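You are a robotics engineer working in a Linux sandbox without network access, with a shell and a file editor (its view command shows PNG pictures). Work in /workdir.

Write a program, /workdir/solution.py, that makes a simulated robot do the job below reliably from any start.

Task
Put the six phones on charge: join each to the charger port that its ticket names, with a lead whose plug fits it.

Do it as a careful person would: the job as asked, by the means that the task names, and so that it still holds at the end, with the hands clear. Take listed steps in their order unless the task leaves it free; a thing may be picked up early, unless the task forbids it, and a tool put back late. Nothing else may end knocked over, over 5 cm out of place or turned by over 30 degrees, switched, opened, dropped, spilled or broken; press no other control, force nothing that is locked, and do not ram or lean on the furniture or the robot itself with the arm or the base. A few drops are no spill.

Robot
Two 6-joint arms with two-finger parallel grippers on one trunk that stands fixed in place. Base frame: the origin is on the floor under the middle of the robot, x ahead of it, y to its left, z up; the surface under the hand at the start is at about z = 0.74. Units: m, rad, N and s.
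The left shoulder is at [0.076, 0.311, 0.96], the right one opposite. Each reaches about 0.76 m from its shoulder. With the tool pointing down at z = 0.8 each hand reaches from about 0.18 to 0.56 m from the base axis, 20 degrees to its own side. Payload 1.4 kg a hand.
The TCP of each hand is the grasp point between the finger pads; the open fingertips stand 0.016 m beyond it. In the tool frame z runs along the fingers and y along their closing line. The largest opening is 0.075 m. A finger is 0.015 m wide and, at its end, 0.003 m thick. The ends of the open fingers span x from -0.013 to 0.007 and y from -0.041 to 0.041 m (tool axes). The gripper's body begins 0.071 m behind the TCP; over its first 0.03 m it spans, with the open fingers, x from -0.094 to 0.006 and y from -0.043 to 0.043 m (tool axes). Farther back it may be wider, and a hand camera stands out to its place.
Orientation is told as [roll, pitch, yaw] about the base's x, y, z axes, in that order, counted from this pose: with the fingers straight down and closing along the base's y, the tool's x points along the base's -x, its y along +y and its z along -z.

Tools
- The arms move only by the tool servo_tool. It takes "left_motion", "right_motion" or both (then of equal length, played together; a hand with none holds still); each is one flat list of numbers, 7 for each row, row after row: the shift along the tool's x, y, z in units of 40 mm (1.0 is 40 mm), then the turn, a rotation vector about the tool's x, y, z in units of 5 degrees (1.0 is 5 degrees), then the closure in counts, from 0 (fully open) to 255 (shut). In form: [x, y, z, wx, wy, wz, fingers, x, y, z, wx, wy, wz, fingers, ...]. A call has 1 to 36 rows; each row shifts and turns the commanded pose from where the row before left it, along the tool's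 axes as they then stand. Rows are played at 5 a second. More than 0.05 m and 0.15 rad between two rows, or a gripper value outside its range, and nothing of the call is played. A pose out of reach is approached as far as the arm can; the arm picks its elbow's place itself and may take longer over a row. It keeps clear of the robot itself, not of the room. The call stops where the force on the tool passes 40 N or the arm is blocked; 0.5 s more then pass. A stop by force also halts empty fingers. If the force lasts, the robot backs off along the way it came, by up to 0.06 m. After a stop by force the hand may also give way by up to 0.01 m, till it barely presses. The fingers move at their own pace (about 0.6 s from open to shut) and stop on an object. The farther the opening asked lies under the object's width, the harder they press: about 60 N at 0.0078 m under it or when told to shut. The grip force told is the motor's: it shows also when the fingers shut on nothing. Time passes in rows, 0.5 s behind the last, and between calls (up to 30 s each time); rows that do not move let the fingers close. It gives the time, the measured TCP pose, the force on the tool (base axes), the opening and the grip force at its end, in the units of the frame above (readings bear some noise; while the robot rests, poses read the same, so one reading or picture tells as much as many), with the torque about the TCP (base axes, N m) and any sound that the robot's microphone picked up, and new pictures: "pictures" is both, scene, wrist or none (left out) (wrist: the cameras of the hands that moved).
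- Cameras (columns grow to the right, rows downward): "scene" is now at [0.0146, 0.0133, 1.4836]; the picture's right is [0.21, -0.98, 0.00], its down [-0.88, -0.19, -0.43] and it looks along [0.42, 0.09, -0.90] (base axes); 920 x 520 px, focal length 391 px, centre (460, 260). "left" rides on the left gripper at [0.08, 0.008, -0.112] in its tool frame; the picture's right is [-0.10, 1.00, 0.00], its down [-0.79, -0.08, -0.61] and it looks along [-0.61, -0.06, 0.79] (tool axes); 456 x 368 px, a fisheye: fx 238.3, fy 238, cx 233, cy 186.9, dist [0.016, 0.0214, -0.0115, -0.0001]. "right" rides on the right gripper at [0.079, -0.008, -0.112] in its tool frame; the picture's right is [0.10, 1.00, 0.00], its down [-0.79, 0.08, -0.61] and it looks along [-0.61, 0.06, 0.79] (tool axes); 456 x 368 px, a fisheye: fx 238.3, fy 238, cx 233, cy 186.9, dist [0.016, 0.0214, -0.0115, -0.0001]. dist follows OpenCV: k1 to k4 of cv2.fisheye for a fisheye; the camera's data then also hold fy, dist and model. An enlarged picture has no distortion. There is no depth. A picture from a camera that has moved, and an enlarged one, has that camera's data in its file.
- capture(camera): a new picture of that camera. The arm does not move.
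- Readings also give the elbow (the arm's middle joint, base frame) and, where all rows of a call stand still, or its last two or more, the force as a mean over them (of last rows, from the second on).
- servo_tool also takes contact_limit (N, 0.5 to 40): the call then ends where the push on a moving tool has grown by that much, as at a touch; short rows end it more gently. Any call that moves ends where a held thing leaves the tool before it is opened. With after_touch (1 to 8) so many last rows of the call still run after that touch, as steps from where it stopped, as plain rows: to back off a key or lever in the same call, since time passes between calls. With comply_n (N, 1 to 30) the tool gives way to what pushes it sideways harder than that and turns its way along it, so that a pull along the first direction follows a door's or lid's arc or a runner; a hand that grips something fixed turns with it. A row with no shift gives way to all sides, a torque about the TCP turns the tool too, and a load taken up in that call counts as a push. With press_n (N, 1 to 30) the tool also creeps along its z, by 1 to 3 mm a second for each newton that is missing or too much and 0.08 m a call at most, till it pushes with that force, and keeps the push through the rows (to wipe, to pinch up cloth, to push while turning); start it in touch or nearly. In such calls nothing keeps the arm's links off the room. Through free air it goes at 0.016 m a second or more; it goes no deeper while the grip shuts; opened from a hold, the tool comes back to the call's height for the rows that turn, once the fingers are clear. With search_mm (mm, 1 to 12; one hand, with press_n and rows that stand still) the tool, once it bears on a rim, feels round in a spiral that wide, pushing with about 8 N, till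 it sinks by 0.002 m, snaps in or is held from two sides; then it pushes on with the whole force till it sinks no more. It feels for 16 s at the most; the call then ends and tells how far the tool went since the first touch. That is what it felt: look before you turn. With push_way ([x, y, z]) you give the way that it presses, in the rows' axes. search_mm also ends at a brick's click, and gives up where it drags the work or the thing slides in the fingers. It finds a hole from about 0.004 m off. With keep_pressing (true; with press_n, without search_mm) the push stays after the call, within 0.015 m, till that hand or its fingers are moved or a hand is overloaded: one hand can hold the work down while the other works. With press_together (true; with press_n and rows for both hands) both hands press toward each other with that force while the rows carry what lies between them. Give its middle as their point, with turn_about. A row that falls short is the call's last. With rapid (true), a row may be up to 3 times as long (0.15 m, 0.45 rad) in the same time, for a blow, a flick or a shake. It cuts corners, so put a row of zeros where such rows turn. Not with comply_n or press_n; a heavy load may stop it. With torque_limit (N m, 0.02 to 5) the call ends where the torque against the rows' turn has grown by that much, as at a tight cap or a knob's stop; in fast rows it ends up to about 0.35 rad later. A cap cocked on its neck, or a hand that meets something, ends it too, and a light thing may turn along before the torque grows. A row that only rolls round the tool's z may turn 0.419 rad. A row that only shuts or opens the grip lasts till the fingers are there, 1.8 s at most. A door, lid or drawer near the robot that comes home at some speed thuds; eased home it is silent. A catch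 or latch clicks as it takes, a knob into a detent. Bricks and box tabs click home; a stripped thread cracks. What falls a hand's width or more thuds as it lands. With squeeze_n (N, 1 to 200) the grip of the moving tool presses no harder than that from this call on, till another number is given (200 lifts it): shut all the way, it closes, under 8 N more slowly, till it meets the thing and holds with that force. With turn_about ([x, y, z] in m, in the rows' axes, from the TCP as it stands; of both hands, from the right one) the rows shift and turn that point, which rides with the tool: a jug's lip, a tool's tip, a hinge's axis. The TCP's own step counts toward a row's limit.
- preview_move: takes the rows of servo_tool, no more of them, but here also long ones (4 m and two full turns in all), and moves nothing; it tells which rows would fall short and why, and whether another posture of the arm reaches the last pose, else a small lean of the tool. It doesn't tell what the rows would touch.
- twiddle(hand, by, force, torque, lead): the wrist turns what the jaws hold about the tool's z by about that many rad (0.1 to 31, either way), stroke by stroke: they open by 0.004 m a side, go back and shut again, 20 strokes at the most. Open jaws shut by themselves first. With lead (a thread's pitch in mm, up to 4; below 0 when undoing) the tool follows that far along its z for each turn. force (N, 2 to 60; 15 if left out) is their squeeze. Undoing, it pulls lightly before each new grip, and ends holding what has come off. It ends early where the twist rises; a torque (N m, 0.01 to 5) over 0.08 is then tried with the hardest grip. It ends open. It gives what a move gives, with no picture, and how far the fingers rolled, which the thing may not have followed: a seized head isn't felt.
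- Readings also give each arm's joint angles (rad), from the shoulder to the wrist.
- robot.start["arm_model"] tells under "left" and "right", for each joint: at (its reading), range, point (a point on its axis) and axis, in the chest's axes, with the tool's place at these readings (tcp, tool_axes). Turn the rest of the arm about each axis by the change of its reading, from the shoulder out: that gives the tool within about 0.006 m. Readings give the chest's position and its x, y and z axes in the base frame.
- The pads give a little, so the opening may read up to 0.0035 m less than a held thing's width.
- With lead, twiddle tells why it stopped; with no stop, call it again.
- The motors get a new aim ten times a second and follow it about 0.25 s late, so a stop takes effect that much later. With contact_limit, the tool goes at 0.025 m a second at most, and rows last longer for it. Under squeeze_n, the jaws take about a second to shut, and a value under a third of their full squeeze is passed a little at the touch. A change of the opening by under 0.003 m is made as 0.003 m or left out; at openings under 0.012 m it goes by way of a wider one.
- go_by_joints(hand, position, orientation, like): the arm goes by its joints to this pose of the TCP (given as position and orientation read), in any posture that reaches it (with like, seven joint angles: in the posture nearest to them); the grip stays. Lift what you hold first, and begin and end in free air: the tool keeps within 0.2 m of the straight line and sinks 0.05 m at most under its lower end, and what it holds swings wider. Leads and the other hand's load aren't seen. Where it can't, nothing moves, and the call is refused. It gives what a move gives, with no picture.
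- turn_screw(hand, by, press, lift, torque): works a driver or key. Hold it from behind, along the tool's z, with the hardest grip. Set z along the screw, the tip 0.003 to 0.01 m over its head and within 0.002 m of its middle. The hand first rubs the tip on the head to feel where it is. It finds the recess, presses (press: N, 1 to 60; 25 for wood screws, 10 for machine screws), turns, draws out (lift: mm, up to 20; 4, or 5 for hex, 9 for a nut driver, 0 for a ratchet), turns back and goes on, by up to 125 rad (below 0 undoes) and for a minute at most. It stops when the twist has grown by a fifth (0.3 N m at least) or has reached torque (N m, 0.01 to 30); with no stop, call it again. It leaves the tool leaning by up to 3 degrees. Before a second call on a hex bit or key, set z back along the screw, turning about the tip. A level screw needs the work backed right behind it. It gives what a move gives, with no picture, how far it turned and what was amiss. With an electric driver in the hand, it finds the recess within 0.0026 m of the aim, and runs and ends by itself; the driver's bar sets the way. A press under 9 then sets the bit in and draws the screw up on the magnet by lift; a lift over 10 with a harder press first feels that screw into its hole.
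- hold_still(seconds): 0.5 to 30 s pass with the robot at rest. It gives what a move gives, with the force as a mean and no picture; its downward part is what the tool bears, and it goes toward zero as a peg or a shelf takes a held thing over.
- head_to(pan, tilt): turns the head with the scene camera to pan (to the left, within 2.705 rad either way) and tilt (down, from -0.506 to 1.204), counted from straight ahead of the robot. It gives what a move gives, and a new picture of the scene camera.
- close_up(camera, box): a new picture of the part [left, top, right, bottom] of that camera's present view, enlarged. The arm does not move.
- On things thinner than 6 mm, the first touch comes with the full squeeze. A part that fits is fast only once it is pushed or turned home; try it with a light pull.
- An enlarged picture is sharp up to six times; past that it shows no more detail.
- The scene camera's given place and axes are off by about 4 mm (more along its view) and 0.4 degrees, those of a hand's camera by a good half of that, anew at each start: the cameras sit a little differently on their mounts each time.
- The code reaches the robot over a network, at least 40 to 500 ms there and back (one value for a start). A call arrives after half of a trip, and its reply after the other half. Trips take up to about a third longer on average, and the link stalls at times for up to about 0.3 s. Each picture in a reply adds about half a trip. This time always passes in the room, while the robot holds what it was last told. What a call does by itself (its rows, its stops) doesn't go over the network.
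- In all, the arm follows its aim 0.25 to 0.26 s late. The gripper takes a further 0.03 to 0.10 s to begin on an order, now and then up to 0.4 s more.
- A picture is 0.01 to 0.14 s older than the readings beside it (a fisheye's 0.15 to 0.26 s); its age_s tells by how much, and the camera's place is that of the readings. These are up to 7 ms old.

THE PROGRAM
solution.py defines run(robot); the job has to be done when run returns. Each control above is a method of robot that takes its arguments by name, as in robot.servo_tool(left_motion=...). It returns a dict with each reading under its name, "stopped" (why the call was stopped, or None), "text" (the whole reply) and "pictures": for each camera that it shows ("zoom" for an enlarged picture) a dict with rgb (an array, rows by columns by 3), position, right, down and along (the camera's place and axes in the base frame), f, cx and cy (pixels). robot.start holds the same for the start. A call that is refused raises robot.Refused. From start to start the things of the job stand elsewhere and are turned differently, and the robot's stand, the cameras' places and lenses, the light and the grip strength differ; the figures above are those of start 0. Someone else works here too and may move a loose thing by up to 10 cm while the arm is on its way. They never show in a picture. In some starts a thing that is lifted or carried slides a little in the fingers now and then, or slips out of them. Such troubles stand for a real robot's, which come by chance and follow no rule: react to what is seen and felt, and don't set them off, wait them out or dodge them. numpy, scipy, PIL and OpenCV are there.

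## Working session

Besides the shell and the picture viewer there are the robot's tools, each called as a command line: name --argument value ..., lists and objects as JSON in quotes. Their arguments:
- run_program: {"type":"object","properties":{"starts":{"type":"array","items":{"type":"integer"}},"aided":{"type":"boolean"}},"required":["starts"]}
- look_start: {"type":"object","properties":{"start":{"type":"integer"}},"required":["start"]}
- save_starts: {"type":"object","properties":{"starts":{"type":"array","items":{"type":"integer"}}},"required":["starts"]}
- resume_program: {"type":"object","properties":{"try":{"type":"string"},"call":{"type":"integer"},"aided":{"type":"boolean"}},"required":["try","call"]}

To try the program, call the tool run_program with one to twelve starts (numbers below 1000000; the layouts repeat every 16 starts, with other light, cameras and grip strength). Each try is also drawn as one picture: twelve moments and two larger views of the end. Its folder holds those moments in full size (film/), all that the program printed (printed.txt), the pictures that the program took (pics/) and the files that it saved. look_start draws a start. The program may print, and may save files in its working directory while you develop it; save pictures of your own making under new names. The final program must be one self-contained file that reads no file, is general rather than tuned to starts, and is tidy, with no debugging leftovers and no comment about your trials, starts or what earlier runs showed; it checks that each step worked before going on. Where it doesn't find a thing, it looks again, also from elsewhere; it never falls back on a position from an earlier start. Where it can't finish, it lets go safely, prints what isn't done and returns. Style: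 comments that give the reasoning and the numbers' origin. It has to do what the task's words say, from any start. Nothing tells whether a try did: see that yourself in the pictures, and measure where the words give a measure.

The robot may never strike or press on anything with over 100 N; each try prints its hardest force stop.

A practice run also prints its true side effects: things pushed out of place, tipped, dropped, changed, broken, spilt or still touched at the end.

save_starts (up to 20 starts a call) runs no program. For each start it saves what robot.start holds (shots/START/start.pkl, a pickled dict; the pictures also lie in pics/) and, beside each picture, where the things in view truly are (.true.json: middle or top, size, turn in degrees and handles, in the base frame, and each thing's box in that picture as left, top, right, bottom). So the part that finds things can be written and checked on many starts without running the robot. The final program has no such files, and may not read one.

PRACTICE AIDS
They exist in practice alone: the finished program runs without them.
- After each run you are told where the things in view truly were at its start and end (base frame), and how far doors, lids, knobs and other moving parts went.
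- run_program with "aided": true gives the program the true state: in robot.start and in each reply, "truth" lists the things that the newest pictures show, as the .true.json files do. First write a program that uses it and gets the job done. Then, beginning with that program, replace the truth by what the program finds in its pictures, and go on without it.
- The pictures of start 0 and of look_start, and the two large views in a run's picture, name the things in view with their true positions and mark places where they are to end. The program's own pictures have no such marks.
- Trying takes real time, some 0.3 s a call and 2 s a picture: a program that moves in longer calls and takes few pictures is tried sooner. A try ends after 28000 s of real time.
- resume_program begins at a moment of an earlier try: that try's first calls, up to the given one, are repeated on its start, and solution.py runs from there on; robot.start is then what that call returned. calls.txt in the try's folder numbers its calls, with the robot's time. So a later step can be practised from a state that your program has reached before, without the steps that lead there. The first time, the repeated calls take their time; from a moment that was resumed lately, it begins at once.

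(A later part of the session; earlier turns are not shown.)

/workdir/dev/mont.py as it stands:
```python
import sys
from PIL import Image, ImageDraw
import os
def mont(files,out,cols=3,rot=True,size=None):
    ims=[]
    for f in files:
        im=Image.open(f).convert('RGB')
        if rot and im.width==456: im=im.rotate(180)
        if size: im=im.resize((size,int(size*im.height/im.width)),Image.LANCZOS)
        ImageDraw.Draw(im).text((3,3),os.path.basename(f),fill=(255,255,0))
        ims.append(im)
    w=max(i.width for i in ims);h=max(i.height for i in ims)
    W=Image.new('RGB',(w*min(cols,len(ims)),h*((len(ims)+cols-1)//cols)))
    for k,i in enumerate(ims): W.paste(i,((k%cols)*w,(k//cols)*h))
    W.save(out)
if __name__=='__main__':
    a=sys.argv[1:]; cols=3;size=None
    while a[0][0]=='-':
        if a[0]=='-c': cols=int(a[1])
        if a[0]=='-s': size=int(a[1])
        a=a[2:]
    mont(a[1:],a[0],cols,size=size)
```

run_program --starts '[0,3,21]'

```text
start 0: the program ran to its end; ended at 115 s after 108 calls; force stops 0; side effects: none; picture: runs/011_start0/film.png
truly, at the start (base frame, m): white lead middle [0.346, -0.005, 0.742]; white wide plug middle [0.488, -0.022, 0.744], turned -105.0 degrees; white small plug middle [0.478, -0.062, 0.744], turned -105.0 degrees; black lead middle [0.37, 0.342, 0.742]; black wide plug middle [0.514, 0.342, 0.744], turned -98.0 degrees; black pin plug middle [0.511, 0.3, 0.744], turned -98.0 degrees; yellow lead middle [0.37, -0.192, 0.742]; yellow wide plug middle [0.514, -0.171, 0.744], turned -112.0 degrees; yellow small plug middle [0.499, -0.21, 0.744], turned -112.0 degrees; teal lead middle [0.333, 0.289, 0.743]; teal wide plug middle [0.468, 0.248, 0.744], turned -110.0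 degrees; teal small plug middle [0.455, 0.208, 0.744], turned -117.0 degrees; pink lead middle [0.301, 0.136, 0.742]; pink wide plug middle [0.433, 0.081, 0.744], turned -121.0 degrees; pink small plug middle [0.412, 0.044, 0.744], turned -121.0 degrees; brown lead middle [0.275, -0.083, 0.742]
truly, at the end (base frame, m): white lead middle [0.346, -0.005, 0.742]; white wide plug middle [0.488, -0.022, 0.744], turned -105.0 degrees; white small plug middle [0.478, -0.062, 0.744], turned -105.0 degrees; black lead middle [0.37, 0.342, 0.742]; black wide plug middle [0.514, 0.342, 0.744], turned -98.0 degrees; black pin plug middle [0.511, 0.3, 0.744], turned -98.0 degrees; yellow lead middle [0.37, -0.192, 0.742]; yellow wide plug middle [0.514, -0.171, 0.744], turned -112.0 degrees; yellow small plug middle [0.499, -0.21, 0.744], turned -112.0 degrees; teal lead middle [0.333, 0.289, 0.743]; teal wide plug middle [0.468, 0.248, 0.744], turned -110.0 degrees; teal small plug middle [0.455, 0.208, 0.744], turned -117.0 degrees; pink lead middle [0.301, 0.136, 0.742]; pink wide plug middle [0.433, 0.081, 0.744], turned -121.0 degrees; pink small plug middle [0.412, 0.044, 0.744], turned -121.0 degrees; brown lead middle [0.275, -0.083, 0.742]

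 t 109.8 p [ 0.4097 -0.1203  0.8424] err mm [-1.6 -1.5 -5.8] rot [-1.   1.2 -0.8] F [ 3.2  1.5 -0.2] w 0.075 0.0 stop None
 t 111.8 p [ 0.455  -0.1262  0.8475] err mm [-0.9 -1.1  2.9] rot [-0.2 -0.7 -0.6] F [-4.6 -1.5  0. ] w 0.075 0.2 stop None
 t 113.9 p [ 0.4102 -0.2961  0.9015] err mm [10.2  3.9  1.5] rot [ 0.2 -1.3  1.5] F [ 3.8 -0.3  0.9] w 0.075 0.1 stop None
joints t 115.2 p [ 0.2623 -0.507   0.9978] err mm [12.3 -7.  -2.2] rot [-3.3 -3.9 -3.3] F [-4.2  2.1 -2.1] w 0.075 0.1 stop None

start 3: the program ran to its end; ended at 115 s after 108 calls; force stops 0; side effects: none; picture: runs/011_start3/film.png
truly, at the start (base frame, m): white lead middle [0.354, 0.02, 0.744]; white wide plug middle [0.498, -0.008, 0.744], turned -109.0 degrees; white small plug middle [0.477, -0.046, 0.744], turned -106.0 degrees; black lead middle [0.358, 0.369, 0.742]; black wide plug middle [0.498, 0.394, 0.744], turned -88.0 degrees; black pin plug middle [0.504, 0.352, 0.744], turned -88.0 degrees; yellow lead middle [0.301, -0.305, 0.742]; yellow wide plug middle [0.407, -0.209, 0.744], turned -56.0 degrees; yellow small plug middle [0.431, -0.244, 0.744], turned -56.0 degrees; teal lead middle [0.331, 0.234, 0.742]; teal wide plug middle [0.469, 0.198, 0.744], turned -113.0 degrees; teal small plug middle [0.453, 0.159, 0.744], turned -113.0 degrees; pink lead middle [0.296, 0.034, 0.743]; pink wide plug middle [0.428, 0.087, 0.744], turned -77.0 degrees; pink small plug middle [0.44, 0.049, 0.744], turned -76.0 degrees; brown lead middle [0.261, -0.032, 0.742]
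truly, at the end (base frame, m): white lead middle [0.354, 0.02, 0.744]; white wide plug middle [0.498, -0.008, 0.744], turned -109.0 degrees; white small plug middle [0.477, -0.046, 0.744], turned -106.0 degrees; black lead middle [0.358, 0.369, 0.742]; black wide plug middle [0.498, 0.394, 0.744], turned -88.0 degrees; black pin plug middle [0.504, 0.352, 0.744], turned -88.0 degrees; yellow lead middle [0.301, -0.305, 0.742]; yellow wide plug middle [0.407, -0.209, 0.744], turned -56.0 degrees; yellow small plug middle [0.431, -0.244, 0.744], turned -56.0 degrees; teal lead middle [0.331, 0.234, 0.742]; teal wide plug middle [0.469, 0.198, 0.744], turned -113.0 degrees; teal small plug middle [0.453, 0.159, 0.744], turned -113.0 degrees; pink lead middle [0.296, 0.034, 0.743]; pink wide plug middle [0.428, 0.087, 0.744], turned -77.0 degrees; pink small plug middle [0.44, 0.049, 0.744], turned -76.0 degrees; brown lead middle [0.261, -0.032, 0.742]
 t 109.9 p [ 0.4109 -0.1205  0.844 ] err mm [-0.4 -1.7 -4.2] rot [-0.6  1.  -0.6] F [ 3.5  1.7 -0.7] w 0.0749 0.1 stop None
 t 111.9 p [ 0.4535 -0.126   0.847 ] err mm [-2.4 -0.9  2.4] rot [-0.2 -0.4 -0.5] F [-4.4 -1.1 -0.2] w 0.0749 0.1 stop None
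 t 114.2 p [ 0.4067 -0.2977  0.9013] err mm [6.7 2.3 1.3] rot [-0.2 -1.   1.4] F [ 4.4  1.1 -0.2] w 0.0749 0.0 stop None
joints t 115.4 p [ 0.2621 -0.5071  0.9981] err mm [12.1 -7.1 -1.9] rot [-3.2 -3.6 -3.4] F [-3.5  2.8 -0.9] w 0.0749 0.1 stop None

start 21: the program ran to its end; ended at 130 s after 107 calls; force stops 0; side effects: none; picture: runs/011_start21/film.png
truly, at the start (base frame, m): white lead middle [0.296, 0.008, 0.742]; white wide plug middle [0.438, 0.022, 0.744], turned -93.0 degrees; white small plug middle [0.437, -0.02, 0.744], turned -93.0 degrees; black lead middle [0.298, 0.276, 0.742]; black wide plug middle [0.416, 0.358, 0.744], turned -65.0 degrees; black pin plug middle [0.438, 0.322, 0.744], turned -63.0 degrees; yellow lead middle [0.318, -0.215, 0.743]; yellow wide plug middle [0.454, -0.248, 0.744], turned -109.0 degrees; yellow small plug middle [0.445, -0.29, 0.744], turned -114.0 degrees; teal lead middle [0.377, 0.253, 0.743]; teal wide plug middle [0.517, 0.234, 0.744], turned -103.0 degrees; teal small plug middle [0.509, 0.193, 0.744], turned -108.0 degrees; pink lead middle [0.333, 0.159, 0.742]; pink wide plug middle [0.474, 0.131, 0.744], turned -110.0 degrees; pink small plug middle [0.46, 0.091, 0.744], turned -110.0 degrees; brown lead middle [0.278, -0.153, 0.742]
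truly, at the end (base frame, m): white lead middle [0.296, 0.008, 0.742]; white wide plug middle [0.438, 0.022, 0.744], turned -93.0 degrees; white small plug middle [0.437, -0.02, 0.744], turned -93.0 degrees; black lead middle [0.298, 0.276, 0.742]; black wide plug middle [0.416, 0.358, 0.744], turned -65.0 degrees; black pin plug middle [0.438, 0.322, 0.744], turned -63.0 degrees; yellow lead middle [0.318, -0.215, 0.743]; yellow wide plug middle [0.454, -0.248, 0.744], turned -109.0 degrees; yellow small plug middle [0.445, -0.29, 0.744], turned -114.0 degrees; teal lead middle [0.377, 0.253, 0.743]; teal wide plug middle [0.517, 0.234, 0.744], turned -103.0 degrees; teal small plug middle [0.509, 0.193, 0.744], turned -108.0 degrees; pink lead middle [0.333, 0.159, 0.742]; pink wide plug middle [0.474, 0.131, 0.744], turned -110.0 degrees; pink small plug middle [0.46, 0.091, 0.744], turned -110.0 degrees; brown lead middle [0.278, -0.153, 0.742]
p None
 t 123.7 p [ 0.4106 -0.1185  0.8447] err mm [-0.7  0.3 -3.5] rot [-0.6  1.1 -0.8] F [ 2.8  2.3 -0.4] w 0.075 0.0 stop None
 t 125.9 p [ 0.4524 -0.1253  0.8483] err mm [-3.5 -0.2  3.7] rot [-0.1 -0.5 -0.4] F [-5.  -1.7 -0.2] w 0.075 0.0 stop None
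 t 128.5 p [ 0.4098 -0.2959  0.9019] err mm [9.8 4.1 1.9] rot [ 0.  -0.7  1.2] F [3.4 0.5 0. ] w 0.075 0.1 stop None
joints t 129.9 p [ 0.2603 -0.5068  0.9985] err mm [10.3 -6.8 -1.5] rot [-3.2 -3.1 -3.3] F [-3.   3.3 -3. ] w 0.075 0.1 stop None
```

```bash
cd /workdir; d=runs/011_start0; python3 dev/mont.py -c 4 v/a.png $(ls $d/pics/*zoom.png | tail -n +4 | head -16)
```

```text
(no output)
```

View /workdir/v/a.png

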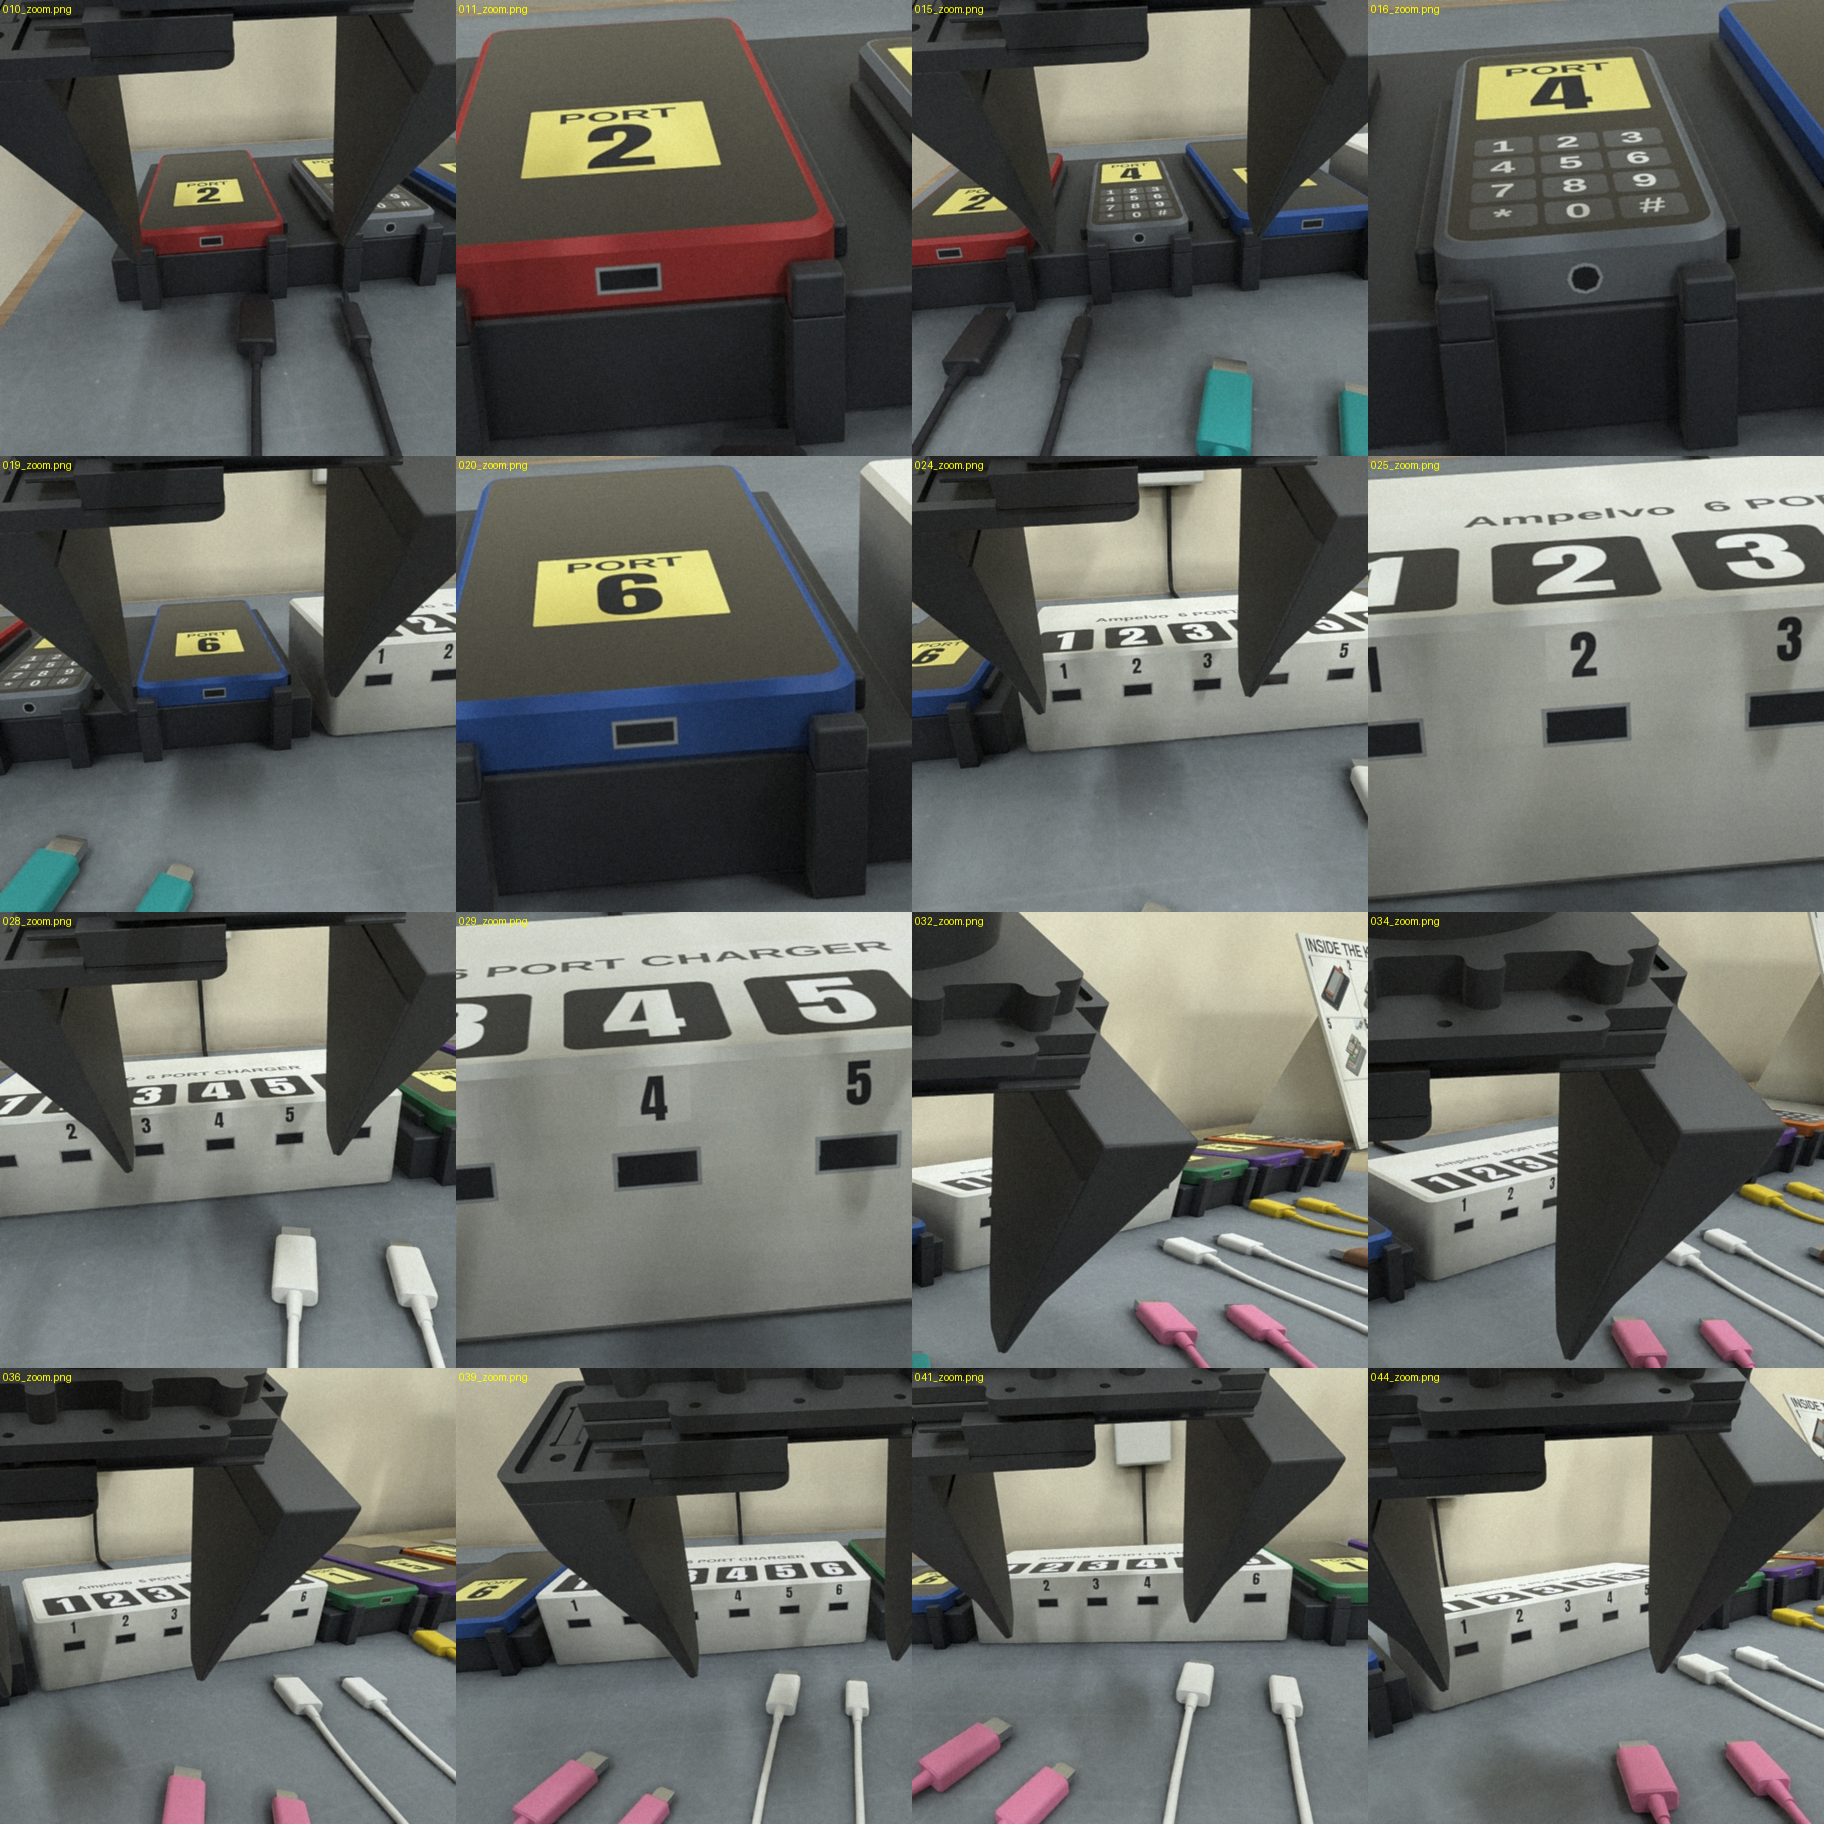

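```bash
cd /workdir; cat > dev/ba0.py <<'E'
import sys; sys.path.insert(0,'/workdir/dev')
from exp import *
import cv2
def P(p,X):
    d=np.asarray(X)-p['position']; z=d@p['along']
    return np.stack([p['cx']+p['f']*(d@p['right'])/z, p['cy']+p['f']*(d@p['down'])/z],-1)
def onz(p,u,v,z):
    d=p['along']+p['right']*(u-p['cx'])/p['f']+p['down']*(v-p['cy'])/p['f']; return p['position']+d*(z-p['position'][2])/d[2]
def rectify(p,x0,x1,y0,y1,z,res):
    xs=np.arange(x1,x0,-res); ys=np.arange(y1,y0,-res)
    G=np.stack(np.broadcast_arrays(xs[:,None],ys[None,:],z),-1); uv=P(p,G).astype(np.float32)
    return cv2.remap(p['rgb'],uv[...,0],uv[...,1],cv2.INTER_CUBIC)
if __name__=='__main__':
    ims=[]
    for run in ['011_start0','011_start3','011_start21']:
        m,log=pickle.load(open(f'runs/{run}/log.pkl','rb'))
        im=np.max([rectify(l[2],0.49,0.73,-0.42,0.48,0.778,0.0005) for l in log[:3]],0)
        for y in np.arange(-0.4,0.48,0.05): cv2.line(im,(int((0.48-y)/0.0005),470),(int((0.48-y)/0.0005),480),(255,255,0))
        for x in np.arange(0.5,0.73,0.05): cv2.line(im,(0,int((0.73-x)/0.0005)),(20,int((0.73-x)/0.0005)),(255,255,0))
        ims.append(im)
    cv2.imwrite('v/a.png',np.vstack(ims)[...,::-1])
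E
python3 dev/ba0.py
```

```text
(no output)
```

View /workdir/v/a.png

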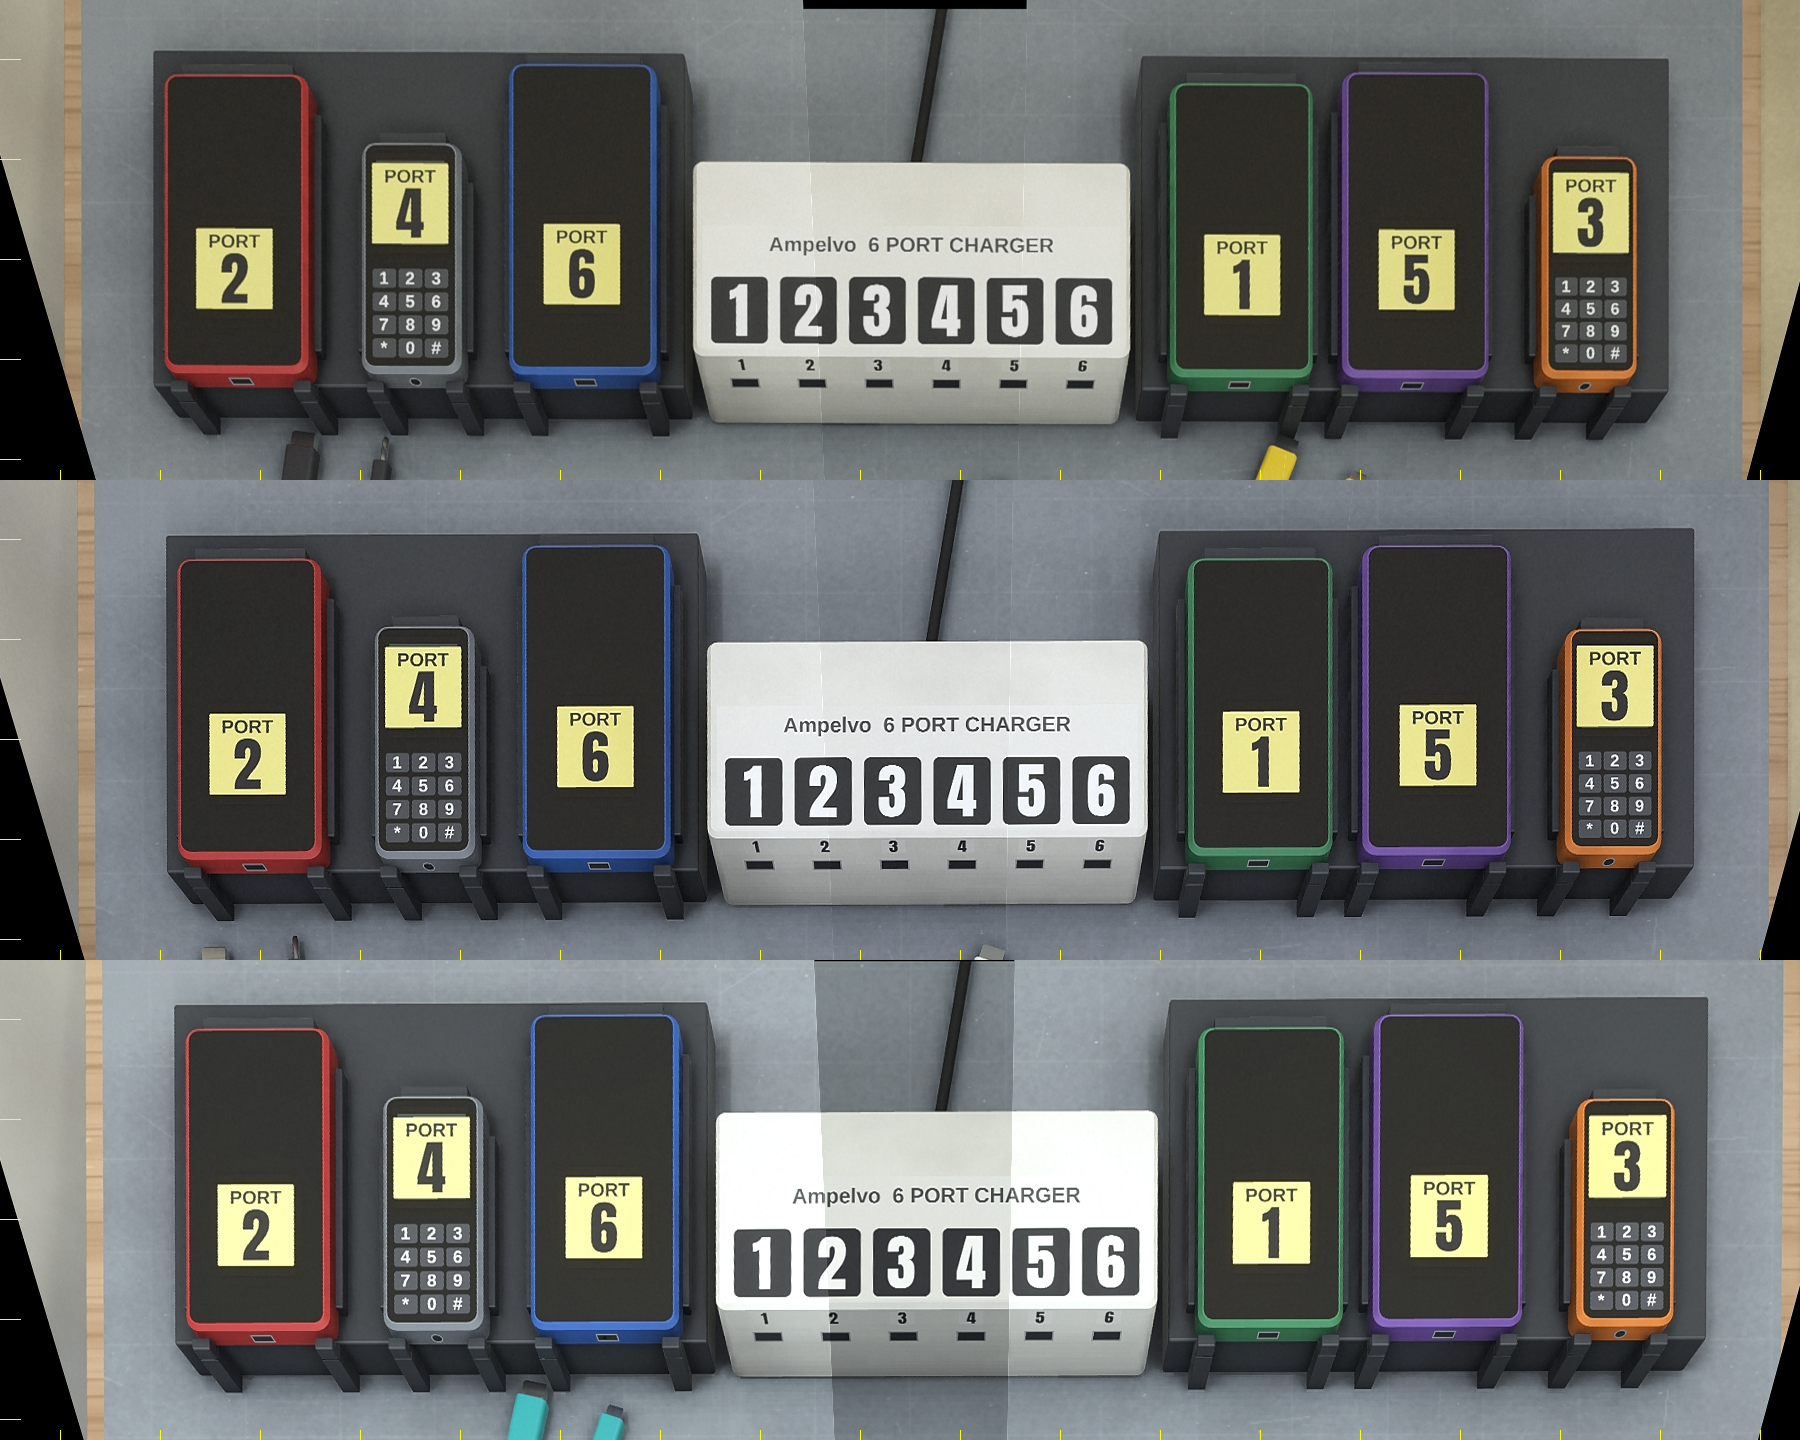

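```bash
cd /workdir; cat > dev/ba.py <<'E'
import sys; sys.path.insert(0,'/workdir/dev')
from ba0 import *
from scipy.optimize import least_squares
from scipy import ndimage as ndi
from scipy.sparse import lil_matrix
par=dict(pz=0.030,pw=0.0134,ph=0.0056,top=0.049,sx0=0.006,sx1=0.039,sw=0.028,tw=0.038,tl=0.040,qw=0.0095,qh=0.004,rr=0.002)
for i,y in enumerate([0.333,0.247,0.163,-0.163,-0.249,-0.336]):
    par.update({f'y{i}':y,f'x{i}':0.0,f'z{i}':0.031,f'tz{i}':0.037,f'tx{i}':0.083 if i in(1,5) else 0.051,f'ty{i}':0.0})
def rect(c,a,b,n,m,fa=0.8,fb=0.8):
    c,a,b=map(np.array,(c,a,b)); X=[];N=[]
    for s in (-1,1):
        for t in np.linspace(-fa,fa,n): X.append(c+s*b+t*a); N.append(s*b/np.linalg.norm(b))
        for t in np.linspace(-fb,fb,m): X.append(c+s*a+t*b); N.append(s*a/np.linalg.norm(a))
    return np.array(X),np.array(N)
def station(p):
    X=[];N=[];S=[];F=[];G=[]
    def add(xn,sign,face,g): X.append(xn[0]);N.append(xn[1]);S.extend([sign]*len(xn[0]));F.extend([face]*len(xn[0]));G.extend([g]*len(xn[0]))
    for i in range(6):
        y=(2.5-i)*0.034
        add(rect([0,y,p['pz']],[0,p['pw']/2,0],[0,0,p['ph']/2],5,3,.7,.5),1,[-1,0,0],0)
        add(rect([(p['sx0']+p['sx1'])/2,y,p['top']],[0,p['sw']/2,0],[(p['sx1']-p['sx0'])/2,0,0],6,5,.65,.65),1,[0,0,1],1)
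        add(rect([p[f'tx{i}'],p[f'y{i}']+p[f'ty{i}'],p[f'tz{i}']],[0,p['tw']/2,0],[p['tl']/2,0,0],8,6),-1,[0,0,1],2)
        c=np.array([p[f'x{i}'],p[f'y{i}'],p[f'z{i}']])
        if i in (1,5):
            a=np.arange(12)*np.pi/6; n=np.c_[0*a,np.cos(a),np.sin(a)]; add((c+n*p['rr'],n),1,[-1,0,0],3)
        else: add(rect(c,[0,p['qw']/2,0],[0,0,p['qh']/2],5,3,.7,.5),1,[-1,0,0],3)
    return np.vstack(X),np.vstack(N),np.array(S),np.array(F,float),np.array(G)
def cam(p,x):
    C=np.c_[p['right'],p['down'],p['along']]; C=Rot.from_matrix(C).as_matrix()
    r=Rot.from_rotvec(x[3:]).as_matrix(); C=r@C
    q=dict(p); q.update(position=p['position']+x[:3]-ORG,right=C[:,0],down=C[:,1],along=C[:,2]); return q
ORG=np.array([0.545,0.022,0.74])
def normals(c,X,N,F):
    T=np.cross(N,F); uv=P(c,X); t=P(c,X+T*1e-4)-uv; t/=np.linalg.norm(t,axis=1)[:,None]
    n=np.c_[t[:,1],-t[:,0]]; n*=np.sign(np.sum(n*(P(c,X+N*1e-4)-uv),1))[:,None]
    return uv,n,t
def grads(p,s):
    g=np.log(p['rgb'].astype(np.float32).mean(2)+60)
    return ndi.gaussian_filter(g,s,order=(0,1)),ndi.gaussian_filter(g,s,order=(1,0))
def resp(G,uv,n):
    return sum(ndi.map_coordinates(g,[uv[...,1],uv[...,0]],order=1,cval=0)*n[...,k] for k,g in enumerate(G))
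def vis(c,X):
    uv=P(c,X);h,w=c['rgb'].shape[:2]; return ((X-c['position'])@c['along']>0.05)&(uv[:,0]>3)&(uv[:,0]<w-4)&(uv[:,1]>3)&(uv[:,1]<h-4)
def coarse(p,x,M,rng):
    X,N,S,F,_=M; best=(-1,)
    G=grads(p,1.5)
    c=cam(p,x); k=(X-c['position'])@c['along']>0.08; k&=np.abs(P(c,X)-np.array(p['rgb'].shape[1::-1])/2).max(1)<p['rgb'].shape[1]*0.6
    for roll in np.radians([-3,-2,-1,0,1,2,3]):
      for dz in (-0.008,0,0.008):
        xx=x.copy(); xx[3:]=(Rot.from_rotvec(c['along']*roll)*Rot.from_rotvec(x[3:])).as_rotvec(); xx[:3]+=c['along']*dz
        cc=cam(p,xx); uv,n,t=normals(cc,X[k],N[k],F[k]); n=n*S[k,None]
        sc=np.zeros((2*rng+1,2*rng+1)); Gp=[np.pad(np.clip(g,-0.06,0.06),400) for g in G]
        for (u,v),nn in zip(np.round(uv).astype(int)+400,n):
            if min(u,v)-rng<0 or v+rng>=Gp[0].shape[0] or u+rng>=Gp[0].shape[1]: continue
            sc+=Gp[0][v-rng:v+rng+1,u-rng:u+rng+1]*nn[0]+Gp[1][v-rng:v+rng+1,u-rng:u+rng+1]*nn[1]
        j=np.unravel_index(sc.argmax(),sc.shape)
        if sc.max()>best[0]: best=(sc.max(),xx,uv+[j[1]-rng,j[0]-rng])
    _,xx,tgt=best
    f=lambda d:np.r_[(P(cam(p,xx+d),X[k])-tgt).ravel(),d[:3]*3000]
    return xx+least_squares(f,np.zeros(6)).x
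def measure(p,x,M,rng,s=1.0):
    X,N,S,F,_=M; c=cam(p,x); k=np.where(vis(c,X))[0]
    uv,n,t=normals(c,X[k],N[k],F[k]); G=p.setdefault(('G',s),None) or grads(p,s); p[('G',s)]=G
    ds=np.arange(-rng,rng+.01,0.5)
    r=np.mean([resp(G,uv[:,None]+n[:,None]*ds[None,:,None]+t[:,None]*o,n[:,None]) for o in(-1,0,1)],0)*S[k,None]
    j=r[:,1:-1].argmax(1)+1; i=np.arange(len(k)); a,b,cc=r[i,j-1],r[i,j],r[i,j+1]
    ok=(b>0.06)&(b>=a)&(b>=cc); d=ds[j]+0.25*(a-cc)/(a-2*b+cc-1e-9)
    return k[ok],(uv+n*d[:,None])[ok],n[ok]
def refine(p,x,M,rngs):
    for rng in rngs:
        k,m,n=measure(p,x,M,rng)
        f=lambda y:np.r_[np.sum((P(cam(p,y),M[0][k])-m)*n,1),y[:3]*30,y[3:]*5]
        s=least_squares(f,x,loss='cauchy',f_scale=rng/4); x=s.x
    return x,(np.abs(s.fun[:-6])<0.7).sum()
def draw(p,x,M):
    im=p['rgb'].copy(); c=cam(p,x); k=vis(c,M[0])
    for u,v in P(c,M[0][k]): cv2.circle(im,(int(round(u*8)),int(round(v*8))),8,(255,0,255),-1,cv2.LINE_AA,3)
    return im
if __name__=='__main__':
    pics=[]
    for run in ['011_start0','011_start3','011_start21']:
        m,log=pickle.load(open(f'runs/{run}/log.pkl','rb'))
        pics+=[(run,l[0],l[1],l[2]) for l in log]
    M=station(par); xs=[]
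    for run,side,r,p in pics:
        x=coarse(p,np.zeros(6),M,int(p['f']*(0.03 if side=='scene' else 0.11))); x,n=refine(p,x,M,[8,5,3]); xs.append(x)
        print(run,side,int(p['f']),n,np.round(x[:3]*1e3,1),np.round(np.degrees(x[3:]),2),flush=True)
        for k in list(p): 
            if isinstance(k,tuple): del p[k]
    pickle.dump(xs,open('dev/xs.pkl','wb'))
    ims=[cv2.resize(draw(p[3],x,M),(456,456))[::-1,::-1] for p,x in list(zip(pics,xs))[:16]]
    cv2.imwrite('v/a.png',np.vstack([np.hstack(ims[i:i+4]) for i in range(0,16,4)])[...,::-1])
E
time python3 dev/ba.py | awk 'NR<55'
```

```text
011_start0 scene 2151 115 [ 10.8   9.3 -12.5] [-0.52  0.06 -0.34]
011_start0 scene 2151 214 [-3.4 40.4 -1.3] [-2.31 -0.28 -1.46]
011_start0 scene 2151 68 [ -3.4  -3.1 -23. ] [-0.19 -1.13  0.27]
011_start0 left 400 58 [ 4.4 -3.5 -0.5] [-0.31 -1.2  -0.24]
011_start0 left 1145 30 [ 1.9 -4.8  1.8] [ 0.8  -0.78 -0.43]
011_start0 left 397 73 [ 4.4 -1.2 -0.7] [-0.51 -1.25 -0.56]
011_start0 left 1142 25 [ 1.6 -1.3  2.7] [-0.53 -0.74 -0.53]
011_start0 left 398 70 [ 5.3  0.6 -0.3] [-0.25 -0.56 -0.57]
011_start0 left 1145 30 [-3.   1.6 -0.5] [-0.68 -1.2  -0.75]
011_start0 left 398 128 [2.5 5.7 0.1] [-0.96 -0.32 -1.1 ]
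011_start0 left 1157 67 [2.6 4.  1.7] [-0.7   0.08 -0.65]
011_start0 left 399 133 [1.9 3.8 0. ] [-0.69  0.01 -0.58]
011_start0 left 1157 63 [2.4 3.5 1.1] [-0.61  0.38 -0.55]
011_start0 left 452 78 [ 6.7  2.3 -3.1] [-0.71 -1.34 -0.64]
011_start0 left 501 109 [ 9.6  5.1 -5.5] [-1.31 -1.22 -0.68]
011_start0 left 372 183 [ 2.1  4.8 -0.2] [-0.74 -0.78 -0.03]
011_start0 left 387 168 [3.4 4.8 1.2] [-0.72  0.12 -0.29]
011_start0 left 353 146 [ 1.1  1.9 -2.4] [-0.62 -0.49 -0.4 ]
011_start0 left 414 153 [7.7 5.9 0.3] [-0.69 -0.27 -1.21]
011_start0 left 423 166 [ 3.6  4.  -1.2] [-0.61 -0.16 -0.26]
011_start0 left 340 180 [ 0.9  3.6 -1.1] [-0.75 -0.26 -0.51]
011_start0 left 559 137 [ 4.2 -0.3 -1.3] [-0.37 -1.14  0.18]
011_start0 left 468 184 [4.6 5.7 0.4] [-0.7  -0.61 -0.35]
011_start0 left 422 124 [ 4.1  3.1 -1.9] [-0.71 -1.25 -0.37]
011_start0 left 570 133 [ 3.9  3.  -1.8] [-0.76 -0.96 -0.54]
011_start0 left 490 164 [ 3.4  3.3 -1.8] [-0.52  0.03 -0.29]
011_start0 left 461 152 [1.5 1.  2. ] [-0.53  0.46 -0.19]
011_start0 right 397 57 [ 7.3  5.  -2.4] [0.32 0.02 1.22]
011_start0 right 1156 33 [ 6.4  3.7 -2.5] [ 0.57 -0.06  1.43]
011_start0 right 395 55 [8.4 4.8 0.3] [0.29 0.72 1.32]
011_start0 right 1142 29 [ 2.8  2.6 -2.2] [ 0.6  -0.22  1.73]
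011_start0 right 396 67 [ 8.8 -0.  -5.6] [ 0.3  -0.42  1.78]
011_start0 right 1154 32 [ 6.5  0.3 -1.6] [0.59 0.3  1.56]
011_start0 right 397 110 [ 7.9 -4.6 -1.7] [0.5  0.9  2.18]
011_start0 right 1145 66 [ 7.8 -2.9 -0.3] [0.3  1.34 1.59]
011_start0 right 394 137 [ 7.  -2.3 -1.9] [0.09 1.34 1.44]
011_start0 right 1153 62 [ 7.7 -2.6 -1.2] [0.12 1.56 1.49]
011_start0 right 535 145 [ 8.6 -1.  -1.5] [0.22 0.72 1.22]
011_start0 right 640 220 [17.6 -2.8 -4.5] [0.62 0.23 2.43]
011_start0 right 382 205 [ 8.8 -5.  -0.7] [0.15 1.05 1.43]
011_start0 right 573 107 [21.8 -1.1 -6.1] [0.97 0.05 2.72]
011_start0 right 362 170 [ 7.8 -3.9 -1.5] [0.26 1.03 1.16]
011_start0 right 435 142 [ 7.8 -3.7 -0.9] [0.03 1.4  1.45]
011_start0 right 445 189 [ 8.3 -1.4 -2.1] [0.11 0.6  1.12]
011_start0 right 496 230 [15.8 -2.4 -4.5] [0.77 0.17 2.34]
011_start0 right 433 146 [ 8.3 -5.   0.4] [-0.06  1.25  1.7 ]
011_start0 right 496 162 [11.6 -6.1 -0.9] [0.39 1.03 2.19]
011_start0 right 558 83 [ 8.1  6.1 -5.5] [ 0.36 -0.36  0.26]
011_start0 right 413 137 [ 9.  -4.5 -0.1] [0.31 1.25 1.3 ]
011_start0 right 565 180 [ 9.4 -0.2 -2.1] [0.22 0.34 1.23]
011_start0 right 503 114 [1.9 4.8 1. ] [-0.41  0.09 -0.34]
011_start3 scene 2092 87 [ 13.8  10.8 -19. ] [-0.05 -0.08 -0.3 ]
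011_start3 scene 2079 227 [ 6.2 40.  -3.6] [-1.69  0.12 -1.43]
011_start3 scene 2080 121 [ -1.4  -7.4 -27.2] [ 0.7  -1.2   0.45]
real	0m45.029s
user	0m34.748s
sys	0m1.090s
```

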